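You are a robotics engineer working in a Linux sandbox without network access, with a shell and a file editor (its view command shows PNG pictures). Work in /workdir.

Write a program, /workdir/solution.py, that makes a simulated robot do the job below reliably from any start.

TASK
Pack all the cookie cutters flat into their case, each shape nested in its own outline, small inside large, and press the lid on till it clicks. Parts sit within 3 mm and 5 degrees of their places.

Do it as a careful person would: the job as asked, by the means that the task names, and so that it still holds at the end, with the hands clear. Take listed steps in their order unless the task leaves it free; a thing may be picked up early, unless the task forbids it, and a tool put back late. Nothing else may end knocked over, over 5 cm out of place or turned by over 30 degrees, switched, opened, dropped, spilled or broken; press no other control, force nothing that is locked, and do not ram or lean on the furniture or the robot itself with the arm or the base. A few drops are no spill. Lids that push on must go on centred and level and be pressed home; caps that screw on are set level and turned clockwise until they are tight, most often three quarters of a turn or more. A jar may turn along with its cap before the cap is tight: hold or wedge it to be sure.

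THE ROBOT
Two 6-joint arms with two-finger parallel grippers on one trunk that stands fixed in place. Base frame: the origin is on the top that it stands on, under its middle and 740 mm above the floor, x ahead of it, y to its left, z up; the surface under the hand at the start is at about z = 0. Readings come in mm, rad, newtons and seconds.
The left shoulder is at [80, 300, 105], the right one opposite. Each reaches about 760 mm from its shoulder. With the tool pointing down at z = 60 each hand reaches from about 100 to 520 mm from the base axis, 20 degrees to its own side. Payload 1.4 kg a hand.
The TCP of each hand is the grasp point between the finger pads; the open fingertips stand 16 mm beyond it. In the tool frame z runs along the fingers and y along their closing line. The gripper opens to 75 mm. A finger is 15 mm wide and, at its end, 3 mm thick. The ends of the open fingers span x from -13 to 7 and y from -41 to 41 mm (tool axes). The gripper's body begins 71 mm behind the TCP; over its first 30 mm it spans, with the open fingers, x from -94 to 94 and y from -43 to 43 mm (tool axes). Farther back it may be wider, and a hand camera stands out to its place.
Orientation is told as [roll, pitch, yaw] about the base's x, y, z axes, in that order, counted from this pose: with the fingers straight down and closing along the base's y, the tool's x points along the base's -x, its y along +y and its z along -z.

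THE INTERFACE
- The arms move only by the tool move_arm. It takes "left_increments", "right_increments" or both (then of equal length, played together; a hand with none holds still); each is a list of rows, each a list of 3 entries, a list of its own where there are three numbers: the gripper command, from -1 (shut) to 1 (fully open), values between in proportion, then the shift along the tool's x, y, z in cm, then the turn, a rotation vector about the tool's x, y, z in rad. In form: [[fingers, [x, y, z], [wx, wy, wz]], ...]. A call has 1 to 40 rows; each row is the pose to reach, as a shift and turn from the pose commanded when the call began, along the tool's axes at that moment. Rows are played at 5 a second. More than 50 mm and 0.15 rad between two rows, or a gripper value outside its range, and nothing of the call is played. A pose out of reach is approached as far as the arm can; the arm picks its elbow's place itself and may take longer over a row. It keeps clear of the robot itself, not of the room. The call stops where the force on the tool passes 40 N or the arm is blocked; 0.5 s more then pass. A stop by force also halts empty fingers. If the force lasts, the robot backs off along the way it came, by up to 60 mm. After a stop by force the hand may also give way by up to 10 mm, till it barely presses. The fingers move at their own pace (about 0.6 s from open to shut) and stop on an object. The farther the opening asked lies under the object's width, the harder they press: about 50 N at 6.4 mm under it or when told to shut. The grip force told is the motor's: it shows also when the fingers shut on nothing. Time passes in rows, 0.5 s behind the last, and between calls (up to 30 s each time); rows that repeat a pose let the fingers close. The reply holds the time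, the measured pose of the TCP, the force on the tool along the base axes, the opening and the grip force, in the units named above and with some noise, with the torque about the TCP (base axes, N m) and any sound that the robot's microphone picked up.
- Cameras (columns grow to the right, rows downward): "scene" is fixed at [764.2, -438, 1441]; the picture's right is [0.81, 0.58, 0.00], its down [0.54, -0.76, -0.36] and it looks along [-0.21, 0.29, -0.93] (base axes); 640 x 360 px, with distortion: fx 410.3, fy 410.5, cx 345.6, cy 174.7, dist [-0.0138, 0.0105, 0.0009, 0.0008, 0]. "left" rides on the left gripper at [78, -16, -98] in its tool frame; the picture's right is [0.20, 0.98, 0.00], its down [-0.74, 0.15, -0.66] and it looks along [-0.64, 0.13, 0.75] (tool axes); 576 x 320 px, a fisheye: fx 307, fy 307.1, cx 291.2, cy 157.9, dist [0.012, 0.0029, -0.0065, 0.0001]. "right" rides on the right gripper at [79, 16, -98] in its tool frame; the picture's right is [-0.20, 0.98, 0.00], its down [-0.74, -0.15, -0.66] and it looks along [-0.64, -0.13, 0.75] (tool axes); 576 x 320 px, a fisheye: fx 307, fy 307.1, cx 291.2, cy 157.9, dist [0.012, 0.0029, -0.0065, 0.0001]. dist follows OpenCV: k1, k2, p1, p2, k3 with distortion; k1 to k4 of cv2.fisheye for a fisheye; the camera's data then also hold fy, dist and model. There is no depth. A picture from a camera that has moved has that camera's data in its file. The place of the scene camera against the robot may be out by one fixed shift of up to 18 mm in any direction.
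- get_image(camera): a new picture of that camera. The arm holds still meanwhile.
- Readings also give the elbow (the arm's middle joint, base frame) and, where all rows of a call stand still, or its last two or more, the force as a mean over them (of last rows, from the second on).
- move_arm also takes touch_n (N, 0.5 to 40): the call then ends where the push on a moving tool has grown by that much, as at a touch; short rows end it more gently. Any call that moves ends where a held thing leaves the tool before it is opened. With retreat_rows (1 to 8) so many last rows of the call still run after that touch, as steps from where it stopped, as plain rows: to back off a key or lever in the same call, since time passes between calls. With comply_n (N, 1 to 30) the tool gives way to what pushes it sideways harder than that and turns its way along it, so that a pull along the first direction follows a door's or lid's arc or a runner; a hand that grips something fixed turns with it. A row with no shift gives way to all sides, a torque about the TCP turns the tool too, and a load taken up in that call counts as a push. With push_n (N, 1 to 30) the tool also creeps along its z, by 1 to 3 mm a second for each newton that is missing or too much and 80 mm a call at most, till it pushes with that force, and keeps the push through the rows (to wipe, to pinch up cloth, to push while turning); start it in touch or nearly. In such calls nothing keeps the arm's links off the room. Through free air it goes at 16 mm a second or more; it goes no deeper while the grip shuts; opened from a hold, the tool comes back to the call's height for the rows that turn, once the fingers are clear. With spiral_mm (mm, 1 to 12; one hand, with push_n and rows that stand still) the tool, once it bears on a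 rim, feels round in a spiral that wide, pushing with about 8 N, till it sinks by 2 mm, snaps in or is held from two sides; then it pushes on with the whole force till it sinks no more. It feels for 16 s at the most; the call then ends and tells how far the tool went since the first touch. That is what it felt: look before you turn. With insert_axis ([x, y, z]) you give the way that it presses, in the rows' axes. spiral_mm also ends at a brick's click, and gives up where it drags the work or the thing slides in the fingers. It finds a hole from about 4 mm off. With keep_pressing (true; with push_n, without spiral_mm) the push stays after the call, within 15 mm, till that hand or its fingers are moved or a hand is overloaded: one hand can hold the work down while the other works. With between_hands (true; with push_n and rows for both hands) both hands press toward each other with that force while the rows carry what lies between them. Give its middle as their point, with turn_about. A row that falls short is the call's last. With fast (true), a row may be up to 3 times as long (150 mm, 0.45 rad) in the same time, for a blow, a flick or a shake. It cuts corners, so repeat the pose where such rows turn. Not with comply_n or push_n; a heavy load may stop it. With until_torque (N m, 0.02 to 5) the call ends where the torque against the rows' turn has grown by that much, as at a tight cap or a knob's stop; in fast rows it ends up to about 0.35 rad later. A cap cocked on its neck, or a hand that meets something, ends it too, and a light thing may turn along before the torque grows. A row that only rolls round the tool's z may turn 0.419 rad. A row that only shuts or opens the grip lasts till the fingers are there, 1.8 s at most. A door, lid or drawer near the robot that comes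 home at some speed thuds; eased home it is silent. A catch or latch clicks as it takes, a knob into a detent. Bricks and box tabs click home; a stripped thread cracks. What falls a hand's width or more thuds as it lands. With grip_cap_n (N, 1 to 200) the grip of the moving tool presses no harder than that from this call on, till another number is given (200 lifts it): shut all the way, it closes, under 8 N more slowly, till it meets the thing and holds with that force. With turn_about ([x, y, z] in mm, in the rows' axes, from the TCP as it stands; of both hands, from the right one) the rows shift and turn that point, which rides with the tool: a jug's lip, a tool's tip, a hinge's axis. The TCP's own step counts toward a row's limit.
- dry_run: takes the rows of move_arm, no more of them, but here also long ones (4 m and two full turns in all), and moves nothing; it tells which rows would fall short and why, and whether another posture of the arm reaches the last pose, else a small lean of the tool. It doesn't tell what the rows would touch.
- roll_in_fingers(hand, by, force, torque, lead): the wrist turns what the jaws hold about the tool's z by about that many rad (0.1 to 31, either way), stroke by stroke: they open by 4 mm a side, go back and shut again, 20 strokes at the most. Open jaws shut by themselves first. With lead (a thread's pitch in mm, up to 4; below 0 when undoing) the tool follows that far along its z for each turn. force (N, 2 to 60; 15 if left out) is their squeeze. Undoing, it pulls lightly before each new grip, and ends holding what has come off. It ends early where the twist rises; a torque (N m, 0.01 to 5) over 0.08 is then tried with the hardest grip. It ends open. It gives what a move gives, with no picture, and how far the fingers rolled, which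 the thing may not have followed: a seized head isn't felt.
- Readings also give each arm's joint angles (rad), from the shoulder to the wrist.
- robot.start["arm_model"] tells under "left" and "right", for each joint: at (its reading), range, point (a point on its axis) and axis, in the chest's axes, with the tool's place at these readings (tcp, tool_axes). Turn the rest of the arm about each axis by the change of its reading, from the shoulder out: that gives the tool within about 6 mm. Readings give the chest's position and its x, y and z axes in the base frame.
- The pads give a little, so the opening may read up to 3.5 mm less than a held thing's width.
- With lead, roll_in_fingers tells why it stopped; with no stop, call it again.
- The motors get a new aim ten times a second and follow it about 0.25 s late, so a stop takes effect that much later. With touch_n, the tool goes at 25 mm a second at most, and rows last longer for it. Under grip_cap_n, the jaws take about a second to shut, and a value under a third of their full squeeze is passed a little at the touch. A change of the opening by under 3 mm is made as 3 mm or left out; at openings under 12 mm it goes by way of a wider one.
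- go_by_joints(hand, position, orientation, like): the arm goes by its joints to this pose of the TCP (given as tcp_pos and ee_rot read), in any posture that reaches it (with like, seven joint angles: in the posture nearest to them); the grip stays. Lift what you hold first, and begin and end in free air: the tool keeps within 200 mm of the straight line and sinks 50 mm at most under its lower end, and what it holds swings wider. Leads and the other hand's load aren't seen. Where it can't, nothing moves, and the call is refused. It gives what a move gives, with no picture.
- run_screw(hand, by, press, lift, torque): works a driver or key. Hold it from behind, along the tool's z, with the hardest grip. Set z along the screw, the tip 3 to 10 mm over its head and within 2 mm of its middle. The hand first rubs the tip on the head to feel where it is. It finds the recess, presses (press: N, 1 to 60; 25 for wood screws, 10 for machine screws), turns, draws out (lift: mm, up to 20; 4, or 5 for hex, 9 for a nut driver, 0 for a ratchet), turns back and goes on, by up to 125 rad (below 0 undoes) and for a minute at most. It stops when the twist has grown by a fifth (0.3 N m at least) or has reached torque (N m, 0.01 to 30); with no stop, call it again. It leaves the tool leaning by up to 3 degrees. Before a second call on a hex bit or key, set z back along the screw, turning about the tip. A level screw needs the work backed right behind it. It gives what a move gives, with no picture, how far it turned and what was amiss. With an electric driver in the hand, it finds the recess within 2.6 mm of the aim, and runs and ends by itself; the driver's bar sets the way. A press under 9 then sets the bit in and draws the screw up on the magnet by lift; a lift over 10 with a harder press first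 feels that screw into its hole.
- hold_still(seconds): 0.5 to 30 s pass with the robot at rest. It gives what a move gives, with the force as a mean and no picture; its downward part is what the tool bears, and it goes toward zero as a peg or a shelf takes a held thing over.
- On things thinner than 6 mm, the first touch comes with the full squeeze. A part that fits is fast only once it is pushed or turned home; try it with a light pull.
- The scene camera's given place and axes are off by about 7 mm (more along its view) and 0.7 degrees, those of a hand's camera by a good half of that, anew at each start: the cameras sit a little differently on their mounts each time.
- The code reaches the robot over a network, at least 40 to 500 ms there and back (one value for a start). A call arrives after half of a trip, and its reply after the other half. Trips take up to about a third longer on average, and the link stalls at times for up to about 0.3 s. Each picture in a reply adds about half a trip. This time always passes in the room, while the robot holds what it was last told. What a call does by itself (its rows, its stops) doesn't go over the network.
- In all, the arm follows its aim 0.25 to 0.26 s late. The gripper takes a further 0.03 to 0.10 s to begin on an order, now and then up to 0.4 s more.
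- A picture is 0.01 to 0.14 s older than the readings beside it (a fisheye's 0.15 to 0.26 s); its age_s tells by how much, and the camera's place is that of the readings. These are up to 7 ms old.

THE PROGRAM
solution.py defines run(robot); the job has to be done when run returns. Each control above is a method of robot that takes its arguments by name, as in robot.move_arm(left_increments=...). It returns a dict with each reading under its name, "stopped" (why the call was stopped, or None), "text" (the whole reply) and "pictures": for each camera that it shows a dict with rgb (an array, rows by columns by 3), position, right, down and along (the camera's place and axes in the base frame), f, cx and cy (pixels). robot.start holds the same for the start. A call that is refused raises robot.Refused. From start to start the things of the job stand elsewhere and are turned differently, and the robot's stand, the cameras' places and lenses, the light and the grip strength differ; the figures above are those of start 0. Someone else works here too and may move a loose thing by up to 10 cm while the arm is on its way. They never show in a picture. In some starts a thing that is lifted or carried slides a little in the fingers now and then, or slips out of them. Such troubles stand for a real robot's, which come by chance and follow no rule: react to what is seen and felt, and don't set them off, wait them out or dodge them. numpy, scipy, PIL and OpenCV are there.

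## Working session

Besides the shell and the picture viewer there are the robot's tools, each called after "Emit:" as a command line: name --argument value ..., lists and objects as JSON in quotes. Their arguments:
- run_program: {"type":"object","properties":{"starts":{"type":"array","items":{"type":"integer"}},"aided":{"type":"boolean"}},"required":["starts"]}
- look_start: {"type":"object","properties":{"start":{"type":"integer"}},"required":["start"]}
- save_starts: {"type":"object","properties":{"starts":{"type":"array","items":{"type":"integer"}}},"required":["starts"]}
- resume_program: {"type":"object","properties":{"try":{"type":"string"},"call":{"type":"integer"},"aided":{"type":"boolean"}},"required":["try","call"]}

Start 0 reads:
time_s: 0.0
left_tcp_pos: [397.8, 294.5, 116.1]
left_ee_rot: [-0.012, 0.011, 0.003]
left_force: [-0.7, 0.3, -0.3]
left_wrist_torque: [0.0, -0.02, -0.02]
left_finger_gap: 75.0
left_grasp_force: 0.1
left_joint angles: [0.009, 0.44, 0.0, 1.323, 1.389, 1.559, 0.012]
left_elbow: [193.0, 299.0, 344.0]
right_tcp_pos: [397.9, -294.7, 123.3]
right_ee_rot: [0.011, 0.017, -0.007]
right_force: [-0.4, 0.6, 0.3]
right_wrist_torque: [0.0, 0.01, 0.02]
right_finger_gap: 75.0
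right_grasp_force: 0.0
right_joint angles: [0.009, 0.449, 0.0, 1.285, 1.426, 1.56, 0.014]
right_elbow: [194.9, -298.9, 342.9]
chest position: [-0.1, 0.0, 105.0]
chest axes: [[1.0, 0.0, 0.0], [0.0, 1.0, 0.0], [0.0, 0.0, 1.0]]
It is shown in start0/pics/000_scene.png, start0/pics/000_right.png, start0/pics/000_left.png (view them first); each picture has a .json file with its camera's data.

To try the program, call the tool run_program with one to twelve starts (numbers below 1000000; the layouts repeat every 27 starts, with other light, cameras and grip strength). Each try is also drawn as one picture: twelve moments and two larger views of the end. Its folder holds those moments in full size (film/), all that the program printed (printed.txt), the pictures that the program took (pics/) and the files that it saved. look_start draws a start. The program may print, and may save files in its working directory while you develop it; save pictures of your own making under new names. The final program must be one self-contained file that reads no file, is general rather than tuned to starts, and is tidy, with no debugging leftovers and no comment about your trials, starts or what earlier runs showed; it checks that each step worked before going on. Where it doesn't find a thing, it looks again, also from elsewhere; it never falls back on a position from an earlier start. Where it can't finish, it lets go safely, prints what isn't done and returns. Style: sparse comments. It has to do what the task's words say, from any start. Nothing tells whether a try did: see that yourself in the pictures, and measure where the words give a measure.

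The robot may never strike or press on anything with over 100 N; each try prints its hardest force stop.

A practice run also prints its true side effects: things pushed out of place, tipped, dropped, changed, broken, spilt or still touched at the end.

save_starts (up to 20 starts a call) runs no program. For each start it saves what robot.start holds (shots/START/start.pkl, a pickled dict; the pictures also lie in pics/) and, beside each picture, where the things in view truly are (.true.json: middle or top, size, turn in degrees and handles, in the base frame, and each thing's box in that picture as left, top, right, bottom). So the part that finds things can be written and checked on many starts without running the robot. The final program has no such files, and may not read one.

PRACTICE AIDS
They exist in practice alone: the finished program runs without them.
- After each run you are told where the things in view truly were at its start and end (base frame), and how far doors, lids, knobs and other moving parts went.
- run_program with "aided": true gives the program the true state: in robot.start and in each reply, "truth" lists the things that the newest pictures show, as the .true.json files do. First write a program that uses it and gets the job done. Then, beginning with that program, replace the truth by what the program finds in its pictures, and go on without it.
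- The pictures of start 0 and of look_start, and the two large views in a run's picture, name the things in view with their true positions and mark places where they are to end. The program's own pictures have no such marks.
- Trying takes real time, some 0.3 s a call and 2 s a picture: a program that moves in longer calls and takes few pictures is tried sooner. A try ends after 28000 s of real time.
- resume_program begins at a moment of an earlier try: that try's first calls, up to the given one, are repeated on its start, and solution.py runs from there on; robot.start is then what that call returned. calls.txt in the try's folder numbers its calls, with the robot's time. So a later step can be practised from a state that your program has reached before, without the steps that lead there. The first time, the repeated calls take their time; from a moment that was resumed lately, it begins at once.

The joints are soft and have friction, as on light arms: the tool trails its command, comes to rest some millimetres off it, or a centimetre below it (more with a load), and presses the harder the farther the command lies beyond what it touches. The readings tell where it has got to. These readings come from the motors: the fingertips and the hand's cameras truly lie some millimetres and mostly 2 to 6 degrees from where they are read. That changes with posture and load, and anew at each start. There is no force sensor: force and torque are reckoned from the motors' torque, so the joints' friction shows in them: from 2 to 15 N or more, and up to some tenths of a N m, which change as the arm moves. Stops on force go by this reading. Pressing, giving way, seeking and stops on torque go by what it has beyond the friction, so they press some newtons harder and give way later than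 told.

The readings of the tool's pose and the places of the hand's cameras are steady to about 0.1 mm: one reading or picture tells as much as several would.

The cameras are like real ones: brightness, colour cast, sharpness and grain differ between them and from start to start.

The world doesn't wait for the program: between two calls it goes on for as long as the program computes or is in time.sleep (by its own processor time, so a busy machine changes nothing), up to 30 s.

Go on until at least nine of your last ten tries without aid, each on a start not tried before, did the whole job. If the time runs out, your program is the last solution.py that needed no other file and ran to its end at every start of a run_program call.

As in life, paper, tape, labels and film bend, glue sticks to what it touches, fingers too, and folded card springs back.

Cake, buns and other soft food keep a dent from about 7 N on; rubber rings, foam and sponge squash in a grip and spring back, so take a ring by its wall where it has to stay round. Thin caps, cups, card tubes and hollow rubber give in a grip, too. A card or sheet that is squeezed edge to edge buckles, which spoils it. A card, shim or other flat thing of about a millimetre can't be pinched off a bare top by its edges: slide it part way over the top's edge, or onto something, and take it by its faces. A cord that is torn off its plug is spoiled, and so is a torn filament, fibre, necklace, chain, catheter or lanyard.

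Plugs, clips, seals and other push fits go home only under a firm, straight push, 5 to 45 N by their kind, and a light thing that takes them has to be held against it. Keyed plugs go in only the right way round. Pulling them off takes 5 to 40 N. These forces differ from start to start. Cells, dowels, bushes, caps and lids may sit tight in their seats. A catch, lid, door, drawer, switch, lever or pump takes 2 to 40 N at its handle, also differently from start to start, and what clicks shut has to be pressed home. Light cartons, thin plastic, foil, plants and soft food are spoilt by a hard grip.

```bash
cd /workdir; ls -laR . | head -50; cat start0/pics/*.json; nproc; python3 -c "import cv2, scipy, numpy; print(cv2.__version__, scipy.__version__, numpy.__version__)"
```

```text
.:
total 16
drwxr-xr-x  4 agent agent 4096 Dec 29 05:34 .
drwxr-xr-x 22 root  root  4096 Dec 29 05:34 ..
drwxr-xr-x  2 agent agent 4096 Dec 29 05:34 pics
drwxr-xr-x  3 agent agent 4096 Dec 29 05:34 start0

./pics:
total 8
drwxr-xr-x 2 agent agent 4096 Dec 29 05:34 .
drwxr-xr-x 4 agent agent 4096 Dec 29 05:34 ..

./start0:
total 12
drwxr-xr-x 3 agent agent 4096 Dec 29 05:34 .
drwxr-xr-x 4 agent agent 4096 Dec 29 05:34 ..
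drwxr-xr-x 2 agent agent 4096 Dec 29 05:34 pics

./start0/pics:
total 836
drwxr-xr-x 2 agent agent   4096 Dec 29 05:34 .
drwxr-xr-x 3 agent agent   4096 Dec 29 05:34 ..
-rw-r--r-- 1 agent agent    269 Jan  1  1970 000_left.json
-rw-r--r-- 1 agent agent 245358 Jan  1  1970 000_left.png
-rw-r--r-- 1 agent agent    270 Jan  1  1970 000_right.json
-rw-r--r-- 1 agent agent 229435 Jan  1  1970 000_right.png
-rw-r--r-- 1 agent agent    273 Jan  1  1970 000_scene.json
-rw-r--r-- 1 agent agent 352541 Jan  1  1970 000_scene.png
{"position": [320.2, 278.8, 215.3], "right": [-0.207, 0.9783, -0.0096], "down": [0.7454, 0.1642, 0.646], "along": [0.6336, 0.1265, -0.7632], "f": 307.0, "cx": 291.2, "cy": 157.9, "fy": 307.1, "dist": [0.012, 0.0029, -0.0065, 0.0001], "model": "fisheye", "age_s": 0.197}{"position": [321.6, -278.4, 222.0], "right": [0.2086, 0.978, 0.0071], "down": [0.7488, -0.1644, 0.642], "along": [0.6291, -0.1286, -0.7666], "f": 307.0, "cx": 291.2, "cy": 157.9, "fy": 307.1, "dist": [0.012, 0.0029, -0.0065, 0.0001], "model": "fisheye", "age_s": 0.239}{"position": [764.2, -438.0, 1441.0], "right": [0.8126, 0.5828, 0.0], "down": [0.5447, -0.7595, -0.3557], "along": [-0.2073, 0.289, -0.9346], "f": 410.3, "cx": 345.6, "cy": 174.7, "fy": 410.5, "dist": [-0.0138, 0.0105, 0.0009, 0.0008, 0], "model": "radial", "age_s": 0.079}2
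4.12.0 1.16.1 2.3.5
```

View /workdir/start0/pics/000_scene.png

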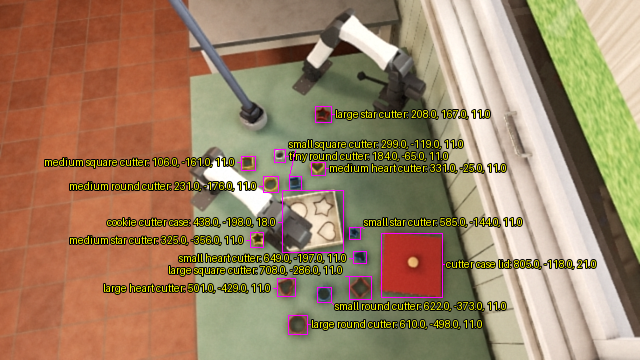

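View /workdir/start0/pics/000_right.png

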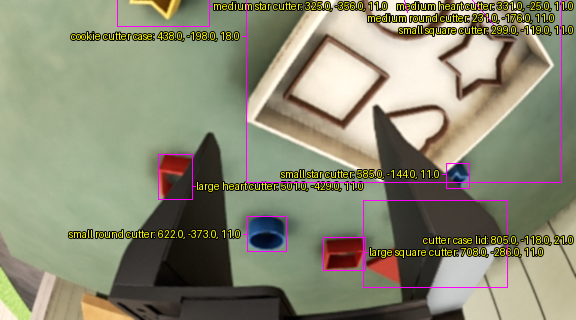

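View /workdir/start0/pics/000_left.png

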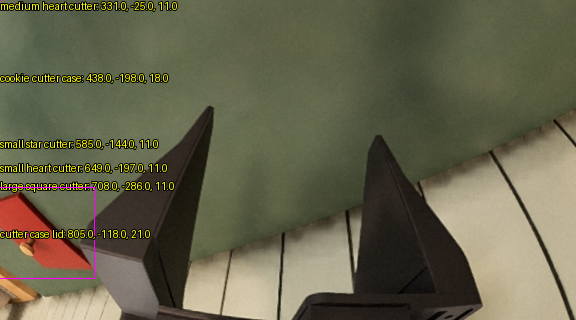

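Emit:
save_starts --starts '[0,1,2,3,4,5,6,7,8,9,10,11,12,13]'

```text
shots/0: start.pkl, pics/000_scene.true.json, pics/000_right.true.json, pics/000_left.true.json
shots/1: start.pkl, pics/000_scene.true.json, pics/000_right.true.json, pics/000_left.true.json
shots/2: start.pkl, pics/000_scene.true.json, pics/000_right.true.json, pics/000_left.true.json
shots/3: start.pkl, pics/000_scene.true.json, pics/000_right.true.json, pics/000_left.true.json
shots/4: start.pkl, pics/000_scene.true.json, pics/000_right.true.json, pics/000_left.true.json
shots/5: start.pkl, pics/000_scene.true.json, pics/000_right.true.json, pics/000_left.true.json
shots/6: start.pkl, pics/000_scene.true.json, pics/000_right.true.json, pics/000_left.true.json
shots/7: start.pkl, pics/000_scene.true.json, pics/000_right.true.json, pics/000_left.true.json
shots/8: start.pkl, pics/000_scene.true.json, pics/000_right.true.json, pics/000_left.true.json
shots/9: start.pkl, pics/000_scene.true.json, pics/000_right.true.json, pics/000_left.true.json
shots/10: start.pkl, pics/000_scene.true.json, pics/000_right.true.json, pics/000_left.true.json
shots/11: start.pkl, pics/000_scene.true.json, pics/000_right.true.json, pics/000_left.true.json
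shots/12: start.pkl, pics/000_scene.true.json, pics/000_right.true.json, pics/000_left.true.json
shots/13: start.pkl, pics/000_scene.true.json, pics/000_right.true.json, pics/000_left.true.json
```

```bash
cd /workdir; ls -R shots | head -40; cat shots/0/pics/*scene*.true.json
```

```text
shots:
0
1
10
11
12
13
2
3
4
5
6
7
8
9

shots/0:
pics
start.pkl

shots/0/pics:
000_left.json
000_left.png
000_left.true.json
000_right.json
000_right.png
000_right.true.json
000_scene.json
000_scene.png
000_scene.true.json

shots/1:
pics
start.pkl

shots/1/pics:
000_left.json
000_left.png
000_left.true.json
000_right.json
{"time_s": 0.0, "things": [{"name": "large star cutter", "centre": [208.0, 167.0, 11.0], "size": [61.0, 58.0, 22.0], "yaw": 174.0, "tilt": 0, "foot_top_z": [0.0, 22.0], "box": [315, 106, 331, 122]}, {"name": "medium star cutter", "centre": [325.0, -356.0, 11.0], "size": [49.0, 47.0, 22.0], "yaw": -27.0, "tilt": 0, "foot_top_z": [0.0, 22.0], "box": [250, 232, 263, 247]}, {"name": "small star cutter", "centre": [585.0, -144.0, 11.0], "size": [37.0, 35.0, 22.0], "yaw": -52.0, "tilt": 0, "foot_top_z": [0.0, 22.0], "box": [349, 227, 360, 239]}, {"name": "large heart cutter", "centre": [501.0, -429.0, 11.0], "size": [59.0, 54.0, 22.0], "yaw": -73.0, "tilt": 0, "foot_top_z": [0.0, 22.0], "box": [277, 278, 295, 296]}, {"name": "medium heart cutter", "centre": [331.0, -25.0, 11.0], "size": [52.0, 45.0, 22.0], "yaw": 37.0, "tilt": 0, "foot_top_z": [0.0, 22.0], "box": [311, 162, 325, 175]}, {"name": "small heart cutter", "centre": [649.0, -197.0, 11.0], "size": [44.0, 37.0, 22.0], "yaw": -175.0, "tilt": 0, "foot_top_z": [0.0, 22.0], "box": [353, 251, 366, 263]}, {"name": "large round cutter", "centre": [610.0, -498.0, 11.0], "size": [60.0, 60.0, 22.0], "yaw": -43.0, "tilt": 0,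 "foot_top_z": [0.0, 22.0], "box": [288, 315, 307, 334]}, {"name": "medium round cutter", "centre": [231.0, -176.0, 11.0], "size": [53.0, 53.0, 22.0], "yaw": -63.0, "tilt": 0, "foot_top_z": [0.0, 22.0], "box": [263, 176, 278, 192]}, {"name": "small round cutter", "centre": [622.0, -373.0, 11.0], "size": [46.0, 46.0, 22.0], "yaw": -83.0, "tilt": 0, "foot_top_z": [0.0, 22.0], "box": [317, 287, 331, 302]}, {"name": "tiny round cutter", "centre": [184.0, -65.0, 11.0], "size": [39.0, 39.0, 22.0], "yaw": -57.0, "tilt": 0, "foot_top_z": [0.0, 22.0], "box": [274, 149, 285, 162]}, {"name": "large square cutter", "centre": [708.0, -286.0, 11.0], "size": [51.0, 51.0, 22.0], "yaw": -104.0, "tilt": 0, "foot_top_z": [0.0, 22.0], "box": [349, 276, 371, 299]}, {"name": "medium square cutter", "centre": [106.0, -161.0, 11.0], "size": [44.0, 44.0, 22.0], "yaw": -46.0, "tilt": 0, "foot_top_z": [0.0, 22.0], "box": [241, 156, 255, 170]}, {"name": "small square cutter", "centre": [299.0, -119.0, 11.0], "size": [37.0, 37.0, 22.0], "yaw": 46.0, "tilt": 0, "foot_top_z": [0.0, 22.0], "box": [289, 176, 301, 190]}, {"name": "cutter case lid", "centre": [805.0, -118.0, 21.0], "size": [200.0, 200.0, 42.0], "yaw": 120.0, "tilt": 0, "foot_top_z": [0.0, 42.0], "handles": [[805.0, -118.0, 35.0]], "box": [381, 233, 442, 297]}, {"name": "cookie cutter case", "centre": [438.0, -198.0, 18.0], "size": [192.0, 192.0, 35.0], "yaw": -45.0, "tilt": 0, "foot_top_z": [0.0, 35.0], "box": [282, 190, 343, 252]}]}
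```

Emit:
save_starts --starts '[14,15,16,17,18,19,20,21,22,23,24,25,26]'

```text
shots/14: start.pkl, pics/000_scene.true.json, pics/000_right.true.json, pics/000_left.true.json
shots/15: start.pkl, pics/000_scene.true.json, pics/000_right.true.json, pics/000_left.true.json
shots/16: start.pkl, pics/000_scene.true.json, pics/000_right.true.json, pics/000_left.true.json
shots/17: start.pkl, pics/000_scene.true.json, pics/000_right.true.json, pics/000_left.true.json
shots/18: start.pkl, pics/000_scene.true.json, pics/000_right.true.json, pics/000_left.true.json
shots/19: start.pkl, pics/000_scene.true.json, pics/000_right.true.json, pics/000_left.true.json
shots/20: start.pkl, pics/000_scene.true.json, pics/000_right.true.json, pics/000_left.true.json
shots/21: start.pkl, pics/000_scene.true.json, pics/000_right.true.json, pics/000_left.true.json
shots/22: start.pkl, pics/000_scene.true.json, pics/000_right.true.json, pics/000_left.true.json
shots/23: start.pkl, pics/000_scene.true.json, pics/000_right.true.json, pics/000_left.true.json
shots/24: start.pkl, pics/000_scene.true.json, pics/000_right.true.json, pics/000_left.true.json
shots/25: start.pkl, pics/000_scene.true.json, pics/000_right.true.json, pics/000_left.true.json
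shots/26: start.pkl, pics/000_scene.true.json, pics/000_right.true.json, pics/000_left.true.json
```

```bash
cd /workdir; cat > /tmp/l.py <<'E'
import json,pickle,glob,numpy as np
for s in range(27):
    try: d=pickle.load(open(f'shots/{s}/start.pkl','rb'))
    except Exception as e: continue
    t=json.load(open(f'shots/{s}/pics/000_scene.true.json'))['things']
    print('---',s,len(t), d['left_tcp_pos'],d['right_tcp_pos'], d['pictures']['scene']['position'], d['pictures']['scene']['f'])
    for x in t: print('   ',x['name'],x['centre'],x['size'],x['yaw'],x.get('tilt'),x['foot_top_z'])
d=pickle.load(open(f'shots/0/start.pkl','rb'))
for k,v in d.items():
    if k!='pictures': print(k,':',v)
print({k:{a:b for a,b in v.items() if a!='rgb'} for k,v in d['pictures'].items()})
E
python3 /tmp/l.py > /tmp/l.txt; head -70 /tmp/l.txt; grep -A100 '^time_s' /tmp/l.txt
```

```text
--- 0 15 [397.8, 294.5, 116.1] [397.9, -294.7, 123.3] [ 764.2 -438.  1441. ] 410.3
    large star cutter [208.0, 167.0, 11.0] [61.0, 58.0, 22.0] 174.0 0 [0.0, 22.0]
    medium star cutter [325.0, -356.0, 11.0] [49.0, 47.0, 22.0] -27.0 0 [0.0, 22.0]
    small star cutter [585.0, -144.0, 11.0] [37.0, 35.0, 22.0] -52.0 0 [0.0, 22.0]
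    large heart cutter [501.0, -429.0, 11.0] [59.0, 54.0, 22.0] -73.0 0 [0.0, 22.0]
    medium heart cutter [331.0, -25.0, 11.0] [52.0, 45.0, 22.0] 37.0 0 [0.0, 22.0]
    small heart cutter [649.0, -197.0, 11.0] [44.0, 37.0, 22.0] -175.0 0 [0.0, 22.0]
    large round cutter [610.0, -498.0, 11.0] [60.0, 60.0, 22.0] -43.0 0 [0.0, 22.0]
    medium round cutter [231.0, -176.0, 11.0] [53.0, 53.0, 22.0] -63.0 0 [0.0, 22.0]
    small round cutter [622.0, -373.0, 11.0] [46.0, 46.0, 22.0] -83.0 0 [0.0, 22.0]
    tiny round cutter [184.0, -65.0, 11.0] [39.0, 39.0, 22.0] -57.0 0 [0.0, 22.0]
    large square cutter [708.0, -286.0, 11.0] [51.0, 51.0, 22.0] -104.0 0 [0.0, 22.0]
    medium square cutter [106.0, -161.0, 11.0] [44.0, 44.0, 22.0] -46.0 0 [0.0, 22.0]
    small square cutter [299.0, -119.0, 11.0] [37.0, 37.0, 22.0] 46.0 0 [0.0, 22.0]
    cutter case lid [805.0, -118.0, 21.0] [200.0, 200.0, 42.0] 120.0 0 [0.0, 42.0]
    cookie cutter case [438.0, -198.0, 18.0] [192.0, 192.0, 35.0] -45.0 0 [0.0, 35.0]
--- 1 15 [397.8, 294.7, 116.0] [184.8, -626.4, 115.1] [ 431.3 -410.  1129.3] 313.4
    large star cutter [333.0, 143.0, 11.0] [61.0, 58.0, 22.0] -175.0 0 [0.0, 22.0]
    medium star cutter [150.0, -246.0, 11.0] [49.0, 47.0, 22.0] 8.0 0 [0.0, 22.0]
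    small star cutter [125.0, -415.0, 11.0] [37.0, 35.0, 22.0] -58.0 0 [0.0, 22.0]
    large heart cutter [268.0, -680.0, 11.0] [59.0, 54.0, 22.0] 15.0 0 [0.0, 22.0]
    medium heart cutter [624.0, -148.0, 11.0] [52.0, 45.0, 22.0] -97.0 0 [0.0, 22.0]
    small heart cutter [341.0, -460.0, 11.0] [44.0, 37.0, 22.0] -67.0 0 [0.0, 22.0]
    large round cutter [188.0, -510.0, 11.0] [60.0, 60.0, 22.0] -88.0 0 [0.0, 22.0]
    medium round cutter [461.0, -118.0, 11.0] [53.0, 53.0, 22.0] -171.0 0 [0.0, 22.0]
    small round cutter [283.0, -583.0, 11.0] [46.0, 46.0, 22.0] 151.0 0 [0.0, 22.0]
    tiny round cutter [118.0, -170.0, 11.0] [39.0, 39.0, 22.0] 55.0 0 [0.0, 22.0]
    large square cutter [404.0, -645.0, 11.0] [51.0, 51.0, 22.0] 8.0 0 [0.0, 22.0]
    medium square cutter [271.0, -39.0, 11.0] [44.0, 44.0, 22.0] 57.0 0 [0.0, 22.0]
    small square cutter [399.0, 60.0, 11.0] [37.0, 37.0, 22.0] 58.0 0 [0.0, 22.0]
    cutter case lid [590.0, -389.0, 21.0] [200.0, 200.0, 42.0] 24.0 0 [0.0, 42.0]
    cookie cutter case [320.0, -300.0, 18.0] [192.0, 192.0, 35.0] -90.0 0 [0.0, 35.0]
--- 2 15 [398.8, 295.2, 121.7] [397.8, -294.6, 121.9] [ 556.3 -367.8 1148.9] 285.0
    large star cutter [250.0, 119.0, 11.0] [61.0, 58.0, 22.0] -176.0 0 [0.0, 22.0]
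    medium star cutter [527.0, 11.0, 11.0] [49.0, 47.0, 22.0] -171.0 0 [0.0, 22.0]
    small star cutter [562.0, -84.0, 11.0] [37.0, 35.0, 22.0] -107.0 0 [0.0, 22.0]
    large heart cutter [358.0, -500.0, 11.0] [59.0, 54.0, 22.0] -63.0 0 [0.0, 22.0]
    medium heart cutter [327.0, 0.0, 11.0] [52.0, 45.0, 22.0] -99.0 0 [0.0, 22.0]
    small heart cutter [349.0, -369.0, 11.0] [44.0, 37.0, 22.0] 28.0 0 [0.0, 22.0]
    large round cutter [699.0, -522.0, 11.0] [60.0, 60.0, 22.0] 41.0 0 [0.0, 22.0]
    medium round cutter [218.0, -321.0, 11.0] [53.0, 53.0, 22.0] 50.0 0 [0.0, 22.0]
    small round cutter [497.0, -611.0, 11.0] [46.0, 46.0, 22.0] -85.0 0 [0.0, 22.0]
    tiny round cutter [243.0, -214.0, 11.0] [39.0, 39.0, 22.0] 21.0 0 [0.0, 22.0]
    large square cutter [526.0, -408.0, 11.0] [51.0, 51.0, 22.0] 173.0 0 [0.0, 22.0]
    medium square cutter [208.0, -66.0, 11.0] [44.0, 44.0, 22.0] -147.0 0 [0.0, 22.0]
    small square cutter [434.0, 27.0, 11.0] [37.0, 37.0, 22.0] -71.0 0 [0.0, 22.0]
    cutter case lid [742.0, -263.0, 21.0] [200.0, 200.0, 42.0] 69.0 0 [0.0, 42.0]
    cookie cutter case [438.0, -198.0, 18.0] [192.0, 192.0, 35.0] -45.0 0 [0.0, 35.0]
--- 3 15 [397.3, 293.8, 124.8] [398.7, -294.9, 121.8] [ 601.1   60.  1137.6] 383.3
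    large star cutter [362.0, 130.0, 11.0] [61.0, 58.0, 22.0] 155.0 0 [0.0, 22.0]
    medium star cutter [127.0, -39.0, 11.0] [49.0, 47.0, 22.0] -95.0 0 [0.0, 22.0]
    small star cutter [327.0, -364.0, 11.0] [37.0, 35.0, 22.0] 94.0 0 [0.0, 22.0]
    large heart cutter [425.0, -616.0, 11.0] [59.0, 54.0, 22.0] -151.0 0 [0.0, 22.0]
    medium heart cutter [245.0, -151.0, 11.0] [52.0, 45.0, 22.0] -132.0 0 [0.0, 22.0]
    small heart cutter [498.0, -462.0, 11.0] [44.0, 37.0, 22.0] -113.0 0 [0.0, 22.0]
    large round cutter [788.0, -521.0, 11.0] [60.0, 60.0, 22.0] 0.0 0 [0.0, 22.0]
    medium round cutter [206.0, -248.0, 11.0] [53.0, 53.0, 22.0] -38.0 0 [0.0, 22.0]
    small round cutter [753.0, -373.0, 11.0] [46.0, 46.0, 22.0] -32.0 0 [0.0, 22.0]
    tiny round cutter [228.0, -63.0, 11.0] [39.0, 39.0, 22.0] -61.0 0 [0.0, 22.0]
    large square cutter [278.0, -294.0, 11.0] [51.0, 51.0, 22.0] 119.0 0 [0.0, 22.0]
    medium square cutter [425.0, 10.0, 11.0] [44.0, 44.0, 22.0] -146.0 0 [0.0, 22.0]
    small square cutter [485.0, -52.0, 11.0] [37.0, 37.0, 22.0] -9.0 0 [0.0, 22.0]
    cutter case lid [807.0, -121.0, 21.0] [200.0, 200.0, 42.0] 89.0 0 [0.0, 42.0]
    cookie cutter case [438.0, -198.0, 18.0] [192.0, 192.0, 35.0] -45.0 0 [0.0, 35.0]
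--- 4 14 [398.0, 294.9, 122.7] [186.6, -629.6, 117.1] [ 399.6 -262.  1206.7] 310.6
    large star cutter [240.0, 155.0, 11.0] [61.0, 58.0, 22.0] 57.0 0 [0.0, 22.0]
    medium star cutter [317.0, -90.0, 11.0] [49.0, 47.0, 22.0] -100.0 0 [0.0, 22.0]
    small star cutter [160.0, -113.0, 11.0] [37.0, 35.0, 22.0] 60.0 0 [0.0, 22.0]
    large heart cutter [386.0, -583.0, 11.0] [59.0, 54.0, 22.0] 50.0 0 [0.0, 22.0]
    medium heart cutter [320.0, 37.0, 11.0] [52.0, 45.0, 22.0] -115.0 0 [0.0, 22.0]
time_s : 0.0
left_tcp_pos : [397.8, 294.5, 116.1]
left_ee_rot : [-0.012, 0.011, 0.003]
left_force : [-0.7, 0.3, -0.3]
left_wrist_torque : [0.0, -0.02, -0.02]
left_finger_gap : 75.0
left_grasp_force : 0.1
left_joint angles : [0.009, 0.44, 0.0, 1.323, 1.389, 1.559, 0.012]
left_elbow : [193.0, 299.0, 344.0]
right_tcp_pos : [397.9, -294.7, 123.3]
right_ee_rot : [0.011, 0.017, -0.007]
right_force : [-0.4, 0.6, 0.3]
right_wrist_torque : [0.0, 0.01, 0.02]
right_finger_gap : 75.0
right_grasp_force : 0.0
right_joint angles : [0.009, 0.449, 0.0, 1.285, 1.426, 1.56, 0.014]
right_elbow : [194.9, -298.9, 342.9]
chest position : [-0.1, 0.0, 105.0]
chest axes : [[1.0, 0.0, 0.0], [0.0, 1.0, 0.0], [0.0, 0.0, 1.0]]
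arm_model : {'left': {'at': [0.00855, 0.44052, 0.0, 1.32296, 1.38928, 1.5584, 0.01204], 'range': [[-2.58309, 3.01942], [-1.53589, 2.05949], [0.0, 0.0], [0.03491, 3.05433], [-1.53589, 1.53589], [0.03491, 3.10669], [-2.05949, 2.05949]], 'point': [[60.0, 300.0, -40.9], [80.0, 299.8, 0.0], [80.0, 299.8, 0.0], [192.6, 298.8, 238.8], [444.5, 296.7, 250.8], [483.2, 296.4, 176.3], [443.3, 296.3, 141.5]], 'axis': [[0.0, 0.0, -1.0], [0.0085, 1.0, 0.0], [0.0, 0.0, 0.0], [0.0085, 1.0, 0.0], [0.0085, 1.0, 0.0], [0.9999, -0.0085, -0.0112], [0.0113, 0.0123, 0.9999]], 'slides': [False, False, False, False, False, False, False], 'tcp': [397.8, 294.5, 11.0], 'tool_axes': [[-0.9999, -0.0036, 0.0113], [-0.0037, 0.9999, -0.0123], [-0.0113, -0.0123, -0.9999]]}, 'right': {'at': [0.0082, 0.44907, 0.0, 1.28369, 1.42593, 1.55945, 0.01449], 'range': [[-2.58309, 3.01942], [-1.53589, 2.05949], [0.0, 0.0], [0.03491, 3.05433], [-1.53589, 1.53589], [0.03491, 3.10669], [-2.05949, 2.05949]], 'point': [[60.0, -300.0, -40.9], [80.0, -299.8, 0.0], [80.0, -299.8, 0.0], [194.6, -298.9, 237.9], [446.1, -296.8, 257.5], [484.3, -296.5, 182.9], [444.2, -296.4, 148.3]], 'axis': [[0.0, 0.0, 1.0], [-0.0083, 1.0, 0.0], [0.0, 0.0, 0.0], [-0.0083, 1.0, 0.0], [-0.0083, 1.0, 0.0], [-0.9998, -0.0083, 0.0171], [-0.0172, 0.0112, -0.9998]], 'slides': [False, False, False, False, False, False, False], 'tcp': [397.9, -294.7, 18.1], 'tool_axes': [[-0.9998, 0.0063, 0.0173], [0.0064, 0.9999, 0.0111], [-0.0172, 0.0112, -0.9998]]}}
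{'scene': {'position': array([ 764.2, -438. , 1441. ]), 'right': array([0.8126, 0.5828, 0.    ]), 'down': array([ 0.5447, -0.7595, -0.3557]), 'along': array([-0.2073,  0.289 , -0.9346]), 'f': 410.3, 'cx': 345.6, 'cy': 174.7, 'fy': 410.5, 'dist': array([-0.0138,  0.0105,  0.0009,  0.0008,  0.    ]), 'model': 'radial', 'age_s': 0.079}, 'right': {'position': array([ 321.6, -278.4,  222. ]), 'right': array([0.2086, 0.978 , 0.0071]), 'down': array([ 0.7488, -0.1644,  0.642 ]), 'along': array([ 0.6291, -0.1286, -0.7666]), 'f': 307.0, 'cx': 291.2, 'cy': 157.9, 'fy': 307.1, 'dist': array([ 0.012 ,  0.0029, -0.0065,  0.0001]), 'model': 'fisheye', 'age_s': 0.239}, 'left': {'position': array([320.2, 278.8, 215.3]), 'right': array([-0.207 ,  0.9783, -0.0096]), 'down': array([0.7454, 0.1642, 0.646 ]), 'along': array([ 0.6336,  0.1265, -0.7632]), 'f': 307.0, 'cx': 291.2, 'cy': 157.9, 'fy': 307.1, 'dist': array([ 0.012 ,  0.0029, -0.0065,  0.0001]), 'model': 'fisheye', 'age_s': 0.197}}
```

```bash
cd /workdir; python3 /tmp/l.py > /tmp/l.txt; grep -E '^---|case' /tmp/l.txt; cat > /tmp/m.py <<'E'
import cv2,numpy as np
for k in range(3):
    ims=[cv2.imread(f'shots/{s}/pics/000_scene.png') for s in range(9*k,9*k+9)]
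    print([i.shape for i in ims])
    ims=[cv2.resize(i,(640,360)) for i in ims]
    cv2.imwrite(f'/tmp/sc{k}.png',np.vstack([np.hstack(ims[3*r:3*r+3]) for r in range(3)]))
E
python3 /tmp/m.py
```

```text
--- 0 15 [397.8, 294.5, 116.1] [397.9, -294.7, 123.3] [ 764.2 -438.  1441. ] 410.3
    cutter case lid [805.0, -118.0, 21.0] [200.0, 200.0, 42.0] 120.0 0 [0.0, 42.0]
    cookie cutter case [438.0, -198.0, 18.0] [192.0, 192.0, 35.0] -45.0 0 [0.0, 35.0]
--- 1 15 [397.8, 294.7, 116.0] [184.8, -626.4, 115.1] [ 431.3 -410.  1129.3] 313.4
    cutter case lid [590.0, -389.0, 21.0] [200.0, 200.0, 42.0] 24.0 0 [0.0, 42.0]
    cookie cutter case [320.0, -300.0, 18.0] [192.0, 192.0, 35.0] -90.0 0 [0.0, 35.0]
--- 2 15 [398.8, 295.2, 121.7] [397.8, -294.6, 121.9] [ 556.3 -367.8 1148.9] 285.0
    cutter case lid [742.0, -263.0, 21.0] [200.0, 200.0, 42.0] 69.0 0 [0.0, 42.0]
    cookie cutter case [438.0, -198.0, 18.0] [192.0, 192.0, 35.0] -45.0 0 [0.0, 35.0]
--- 3 15 [397.3, 293.8, 124.8] [398.7, -294.9, 121.8] [ 601.1   60.  1137.6] 383.3
    cutter case lid [807.0, -121.0, 21.0] [200.0, 200.0, 42.0] 89.0 0 [0.0, 42.0]
    cookie cutter case [438.0, -198.0, 18.0] [192.0, 192.0, 35.0] -45.0 0 [0.0, 35.0]
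--- 4 14 [398.0, 294.9, 122.7] [186.6, -629.6, 117.1] [ 399.6 -262.  1206.7] 310.6
    cutter case lid [736.0, -189.0, 21.0] [200.0, 200.0, 42.0] -134.0 0 [0.0, 42.0]
--- 5 14 [397.9, 293.6, 117.2] [398.3, -295.2, 122.1] [ 212.6   10.  1205.6] 283.1
    cutter case lid [721.0, -90.0, 21.0] [200.0, 200.0, 42.0] 75.0 0 [0.0, 42.0]
    cookie cutter case [368.0, -127.0, 18.0] [192.0, 192.0, 35.0] -45.0 0 [0.0, 35.0]
--- 6 15 [397.4, 294.3, 114.4] [398.5, -294.7, 121.8] [ 280.5  180.3 1199.8] 506.4
    cutter case lid [793.0, 60.0, 21.0] [200.0, 200.0, 42.0] 30.0 0 [0.0, 42.0]
    cookie cutter case [500.0, -80.0, 18.0] [192.0, 192.0, 35.0] 0.0 0 [0.0, 35.0]
--- 7 14 [397.7, 293.9, 114.0] [186.5, -630.1, 117.4] [ 112.7 -276.7 1206.1] 508.8
    cutter case lid [779.0, -188.0, 21.0] [200.0, 200.0, 42.0] -32.0 0 [0.0, 42.0]
--- 8 15 [396.6, 294.3, 113.9] [398.2, -294.7, 121.5] [ 541.9 -324.  1046.9] 335.6
    cutter case lid [681.0, -60.0, 21.0] [200.0, 200.0, 42.0] -38.0 0 [0.0, 42.0]
    cookie cutter case [368.0, -198.0, 18.0] [192.0, 192.0, 35.0] -45.0 0 [0.0, 35.0]
--- 9 15 [397.6, 294.3, 126.5] [398.5, -295.2, 121.8] [ 342.4  107.3 1177.4] 455.6
    cutter case lid [789.0, -202.0, 21.0] [200.0, 200.0, 42.0] -37.0 0 [0.0, 42.0]
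    cookie cutter case [403.0, -163.0, 18.0] [192.0, 192.0, 35.0] -45.0 0 [0.0, 35.0]
--- 10 15 [398.1, 295.3, 109.6] [399.5, -295.0, 126.2] [ 657.   140.6 1130.1] 481.7
    cutter case lid [791.0, -276.0, 21.0] [200.0, 200.0, 42.0] 71.0 0 [0.0, 42.0]
    cookie cutter case [438.0, -198.0, 18.0] [192.0, 192.0, 35.0] -45.0 0 [0.0, 35.0]
--- 11 15 [397.8, 294.2, 114.2] [398.4, -294.9, 122.0] [ 659.9 -147.2 1130.4] 297.3
    cutter case lid [781.0, -172.0, 21.0] [200.0, 200.0, 42.0] -168.0 0 [0.0, 42.0]
    cookie cutter case [438.0, -198.0, 18.0] [192.0, 192.0, 35.0] -45.0 0 [0.0, 35.0]
--- 12 15 [397.3, 294.4, 114.4] [397.4, -294.7, 121.8] [ 634.1  174.7 1161.5] 447.9
    cutter case lid [798.0, -156.0, 21.0] [200.0, 200.0, 42.0] 43.0 0 [0.0, 42.0]
    cookie cutter case [438.0, -198.0, 18.0] [192.0, 192.0, 35.0] -45.0 0 [0.0, 35.0]
--- 13 15 [398.1, 294.3, 124.1] [398.0, -294.1, 121.9] [ 442.9    2.9 1177.1] 379.7
    cutter case lid [694.0, -154.0, 21.0] [200.0, 200.0, 42.0] -58.0 0 [0.0, 42.0]
    cookie cutter case [368.0, -127.0, 18.0] [192.0, 192.0, 35.0] -45.0 0 [0.0, 35.0]
--- 14 15 [398.0, 294.8, 116.8] [397.9, -294.6, 122.5] [   8.2  -52.5 1105.8] 368.3
    cutter case lid [685.0, -235.0, 21.0] [200.0, 200.0, 42.0] -131.0 0 [0.0, 42.0]
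    cookie cutter case [368.0, -127.0, 18.0] [192.0, 192.0, 35.0] -45.0 0 [0.0, 35.0]
--- 15 15 [397.2, 294.4, 108.1] [157.4, -538.7, 126.2] [ 496.6 -150.7 1143.1] 358.1
    cutter case lid [-120.0, -189.0, 21.0] [200.0, 200.0, 42.0] -111.0 0 [0.0, 42.0]
    cookie cutter case [269.0, -297.0, 18.0] [192.0, 192.0, 35.0] 135.0 0 [0.0, 35.0]
--- 16 15 [395.2, 295.0, 117.3] [183.4, -528.0, 122.6] [ 324.1 -284.2 1138. ] 445.5
    cutter case lid [761.0, -124.0, 21.0] [200.0, 200.0, 42.0] -64.0 0 [0.0, 42.0]
    cookie cutter case [438.0, -198.0, 18.0] [192.0, 192.0, 35.0] -45.0 0 [0.0, 35.0]
--- 17 15 [397.2, 293.5, 114.7] [398.0, -295.1, 122.3] [ 864.6 -328.2 1135.4] 298.6
    cutter case lid [702.0, -578.0, 21.0] [200.0, 200.0, 42.0] 35.0 0 [0.0, 42.0]
    cookie cutter case [438.0, -198.0, 18.0] [192.0, 192.0, 35.0] -45.0 0 [0.0, 35.0]
--- 18 15 [397.5, 294.4, 107.4] [398.4, -294.9, 121.6] [ 174.9 -378.4 1179.3] 374.0
    cutter case lid [733.0, -230.0, 21.0] [200.0, 200.0, 42.0] -120.0 0 [0.0, 42.0]
    cookie cutter case [403.0, -233.0, 18.0] [192.0, 192.0, 35.0] -45.0 0 [0.0, 35.0]
--- 19 15 [397.5, 294.8, 115.2] [398.2, -294.1, 122.3] [  41.3  192.2 1102. ] 291.6
    cutter case lid [706.0, -102.0, 21.0] [200.0, 200.0, 42.0] -140.0 0 [0.0, 42.0]
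    cookie cutter case [368.0, -127.0, 18.0] [192.0, 192.0, 35.0] -45.0 0 [0.0, 35.0]
--- 20 15 [397.4, 294.0, 116.2] [397.4, -293.9, 123.3] [ 626.6 -335.5 1076.4] 293.5
    cutter case lid [668.0, -44.0, 21.0] [200.0, 200.0, 42.0] 7.0 0 [0.0, 42.0]
    cookie cutter case [368.0, -127.0, 18.0] [192.0, 192.0, 35.0] -45.0 0 [0.0, 35.0]
--- 21 15 [397.2, 294.0, 114.2] [398.5, -294.2, 121.9] [ 597.5  -46.2 1151.6] 370.9
    cutter case lid [700.0, -99.0, 21.0] [200.0, 200.0, 42.0] -119.0 0 [0.0, 42.0]
    cookie cutter case [438.0, -198.0, 18.0] [192.0, 192.0, 35.0] -45.0 0 [0.0, 35.0]
--- 22 15 [397.6, 295.0, 105.6] [398.4, -294.3, 122.1] [ 670.1  542.6 1429.4] 387.8
    cutter case lid [388.0, -206.0, 21.0] [200.0, 200.0, 42.0] 71.0 0 [0.0, 42.0]
    cookie cutter case [368.0, 198.0, 18.0] [192.0, 192.0, 35.0] -135.0 0 [0.0, 35.0]
--- 23 15 [398.1, 294.1, 124.1] [397.4, -294.5, 122.5] [ 470.4   60.  1180.5] 508.8
    cutter case lid [756.0, -276.0, 21.0] [200.0, 200.0, 42.0] -28.0 0 [0.0, 42.0]
    cookie cutter case [438.0, -198.0, 18.0] [192.0, 192.0, 35.0] -45.0 0 [0.0, 35.0]
--- 24 15 [395.7, 294.1, 115.9] [186.4, -629.5, 117.3] [ 171.9  126.3 1172.6] 424.0
    cutter case lid [-115.0, -159.0, 21.0] [200.0, 200.0, 42.0] 165.0 0 [0.0, 42.0]
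    cookie cutter case [269.0, -297.0, 18.0] [192.0, 192.0, 35.0] 135.0 0 [0.0, 35.0]
--- 25 15 [397.4, 294.7, 119.3] [398.3, -294.9, 125.0] [ 479.2 -238.8 1582.7] 478.2
    cutter case lid [759.0, -208.0, 21.0] [200.0, 200.0, 42.0] 85.0 0 [0.0, 42.0]
    cookie cutter case [368.0, -127.0, 18.0] [192.0, 192.0, 35.0] -45.0 0 [0.0, 35.0]
--- 26 15 [397.7, 294.8, 113.9] [398.8, -294.6, 121.7] [ 507.7  -66.8 1212.3] 407.0
    cutter case lid [809.0, -181.0, 21.0] [200.0, 200.0, 42.0] 135.0 0 [0.0, 42.0]
    cookie cutter case [368.0, -127.0, 18.0] [192.0, 192.0, 35.0] -45.0 0 [0.0, 35.0]
[(360, 640, 3), (360, 640, 3), (360, 640, 3), (360, 640, 3), (360, 640, 3), (360, 640, 3), (360, 640, 3), (360, 640, 3), (360, 640, 3)]
[(360, 640, 3), (360, 640, 3), (360, 640, 3), (360, 640, 3), (360, 640, 3), (360, 640, 3), (360, 640, 3), (360, 640, 3), (360, 640, 3)]
[(360, 640, 3), (360, 640, 3), (360, 640, 3), (360, 640, 3), (360, 640, 3), (360, 640, 3), (360, 640, 3), (360, 640, 3), (360, 640, 3)]
```

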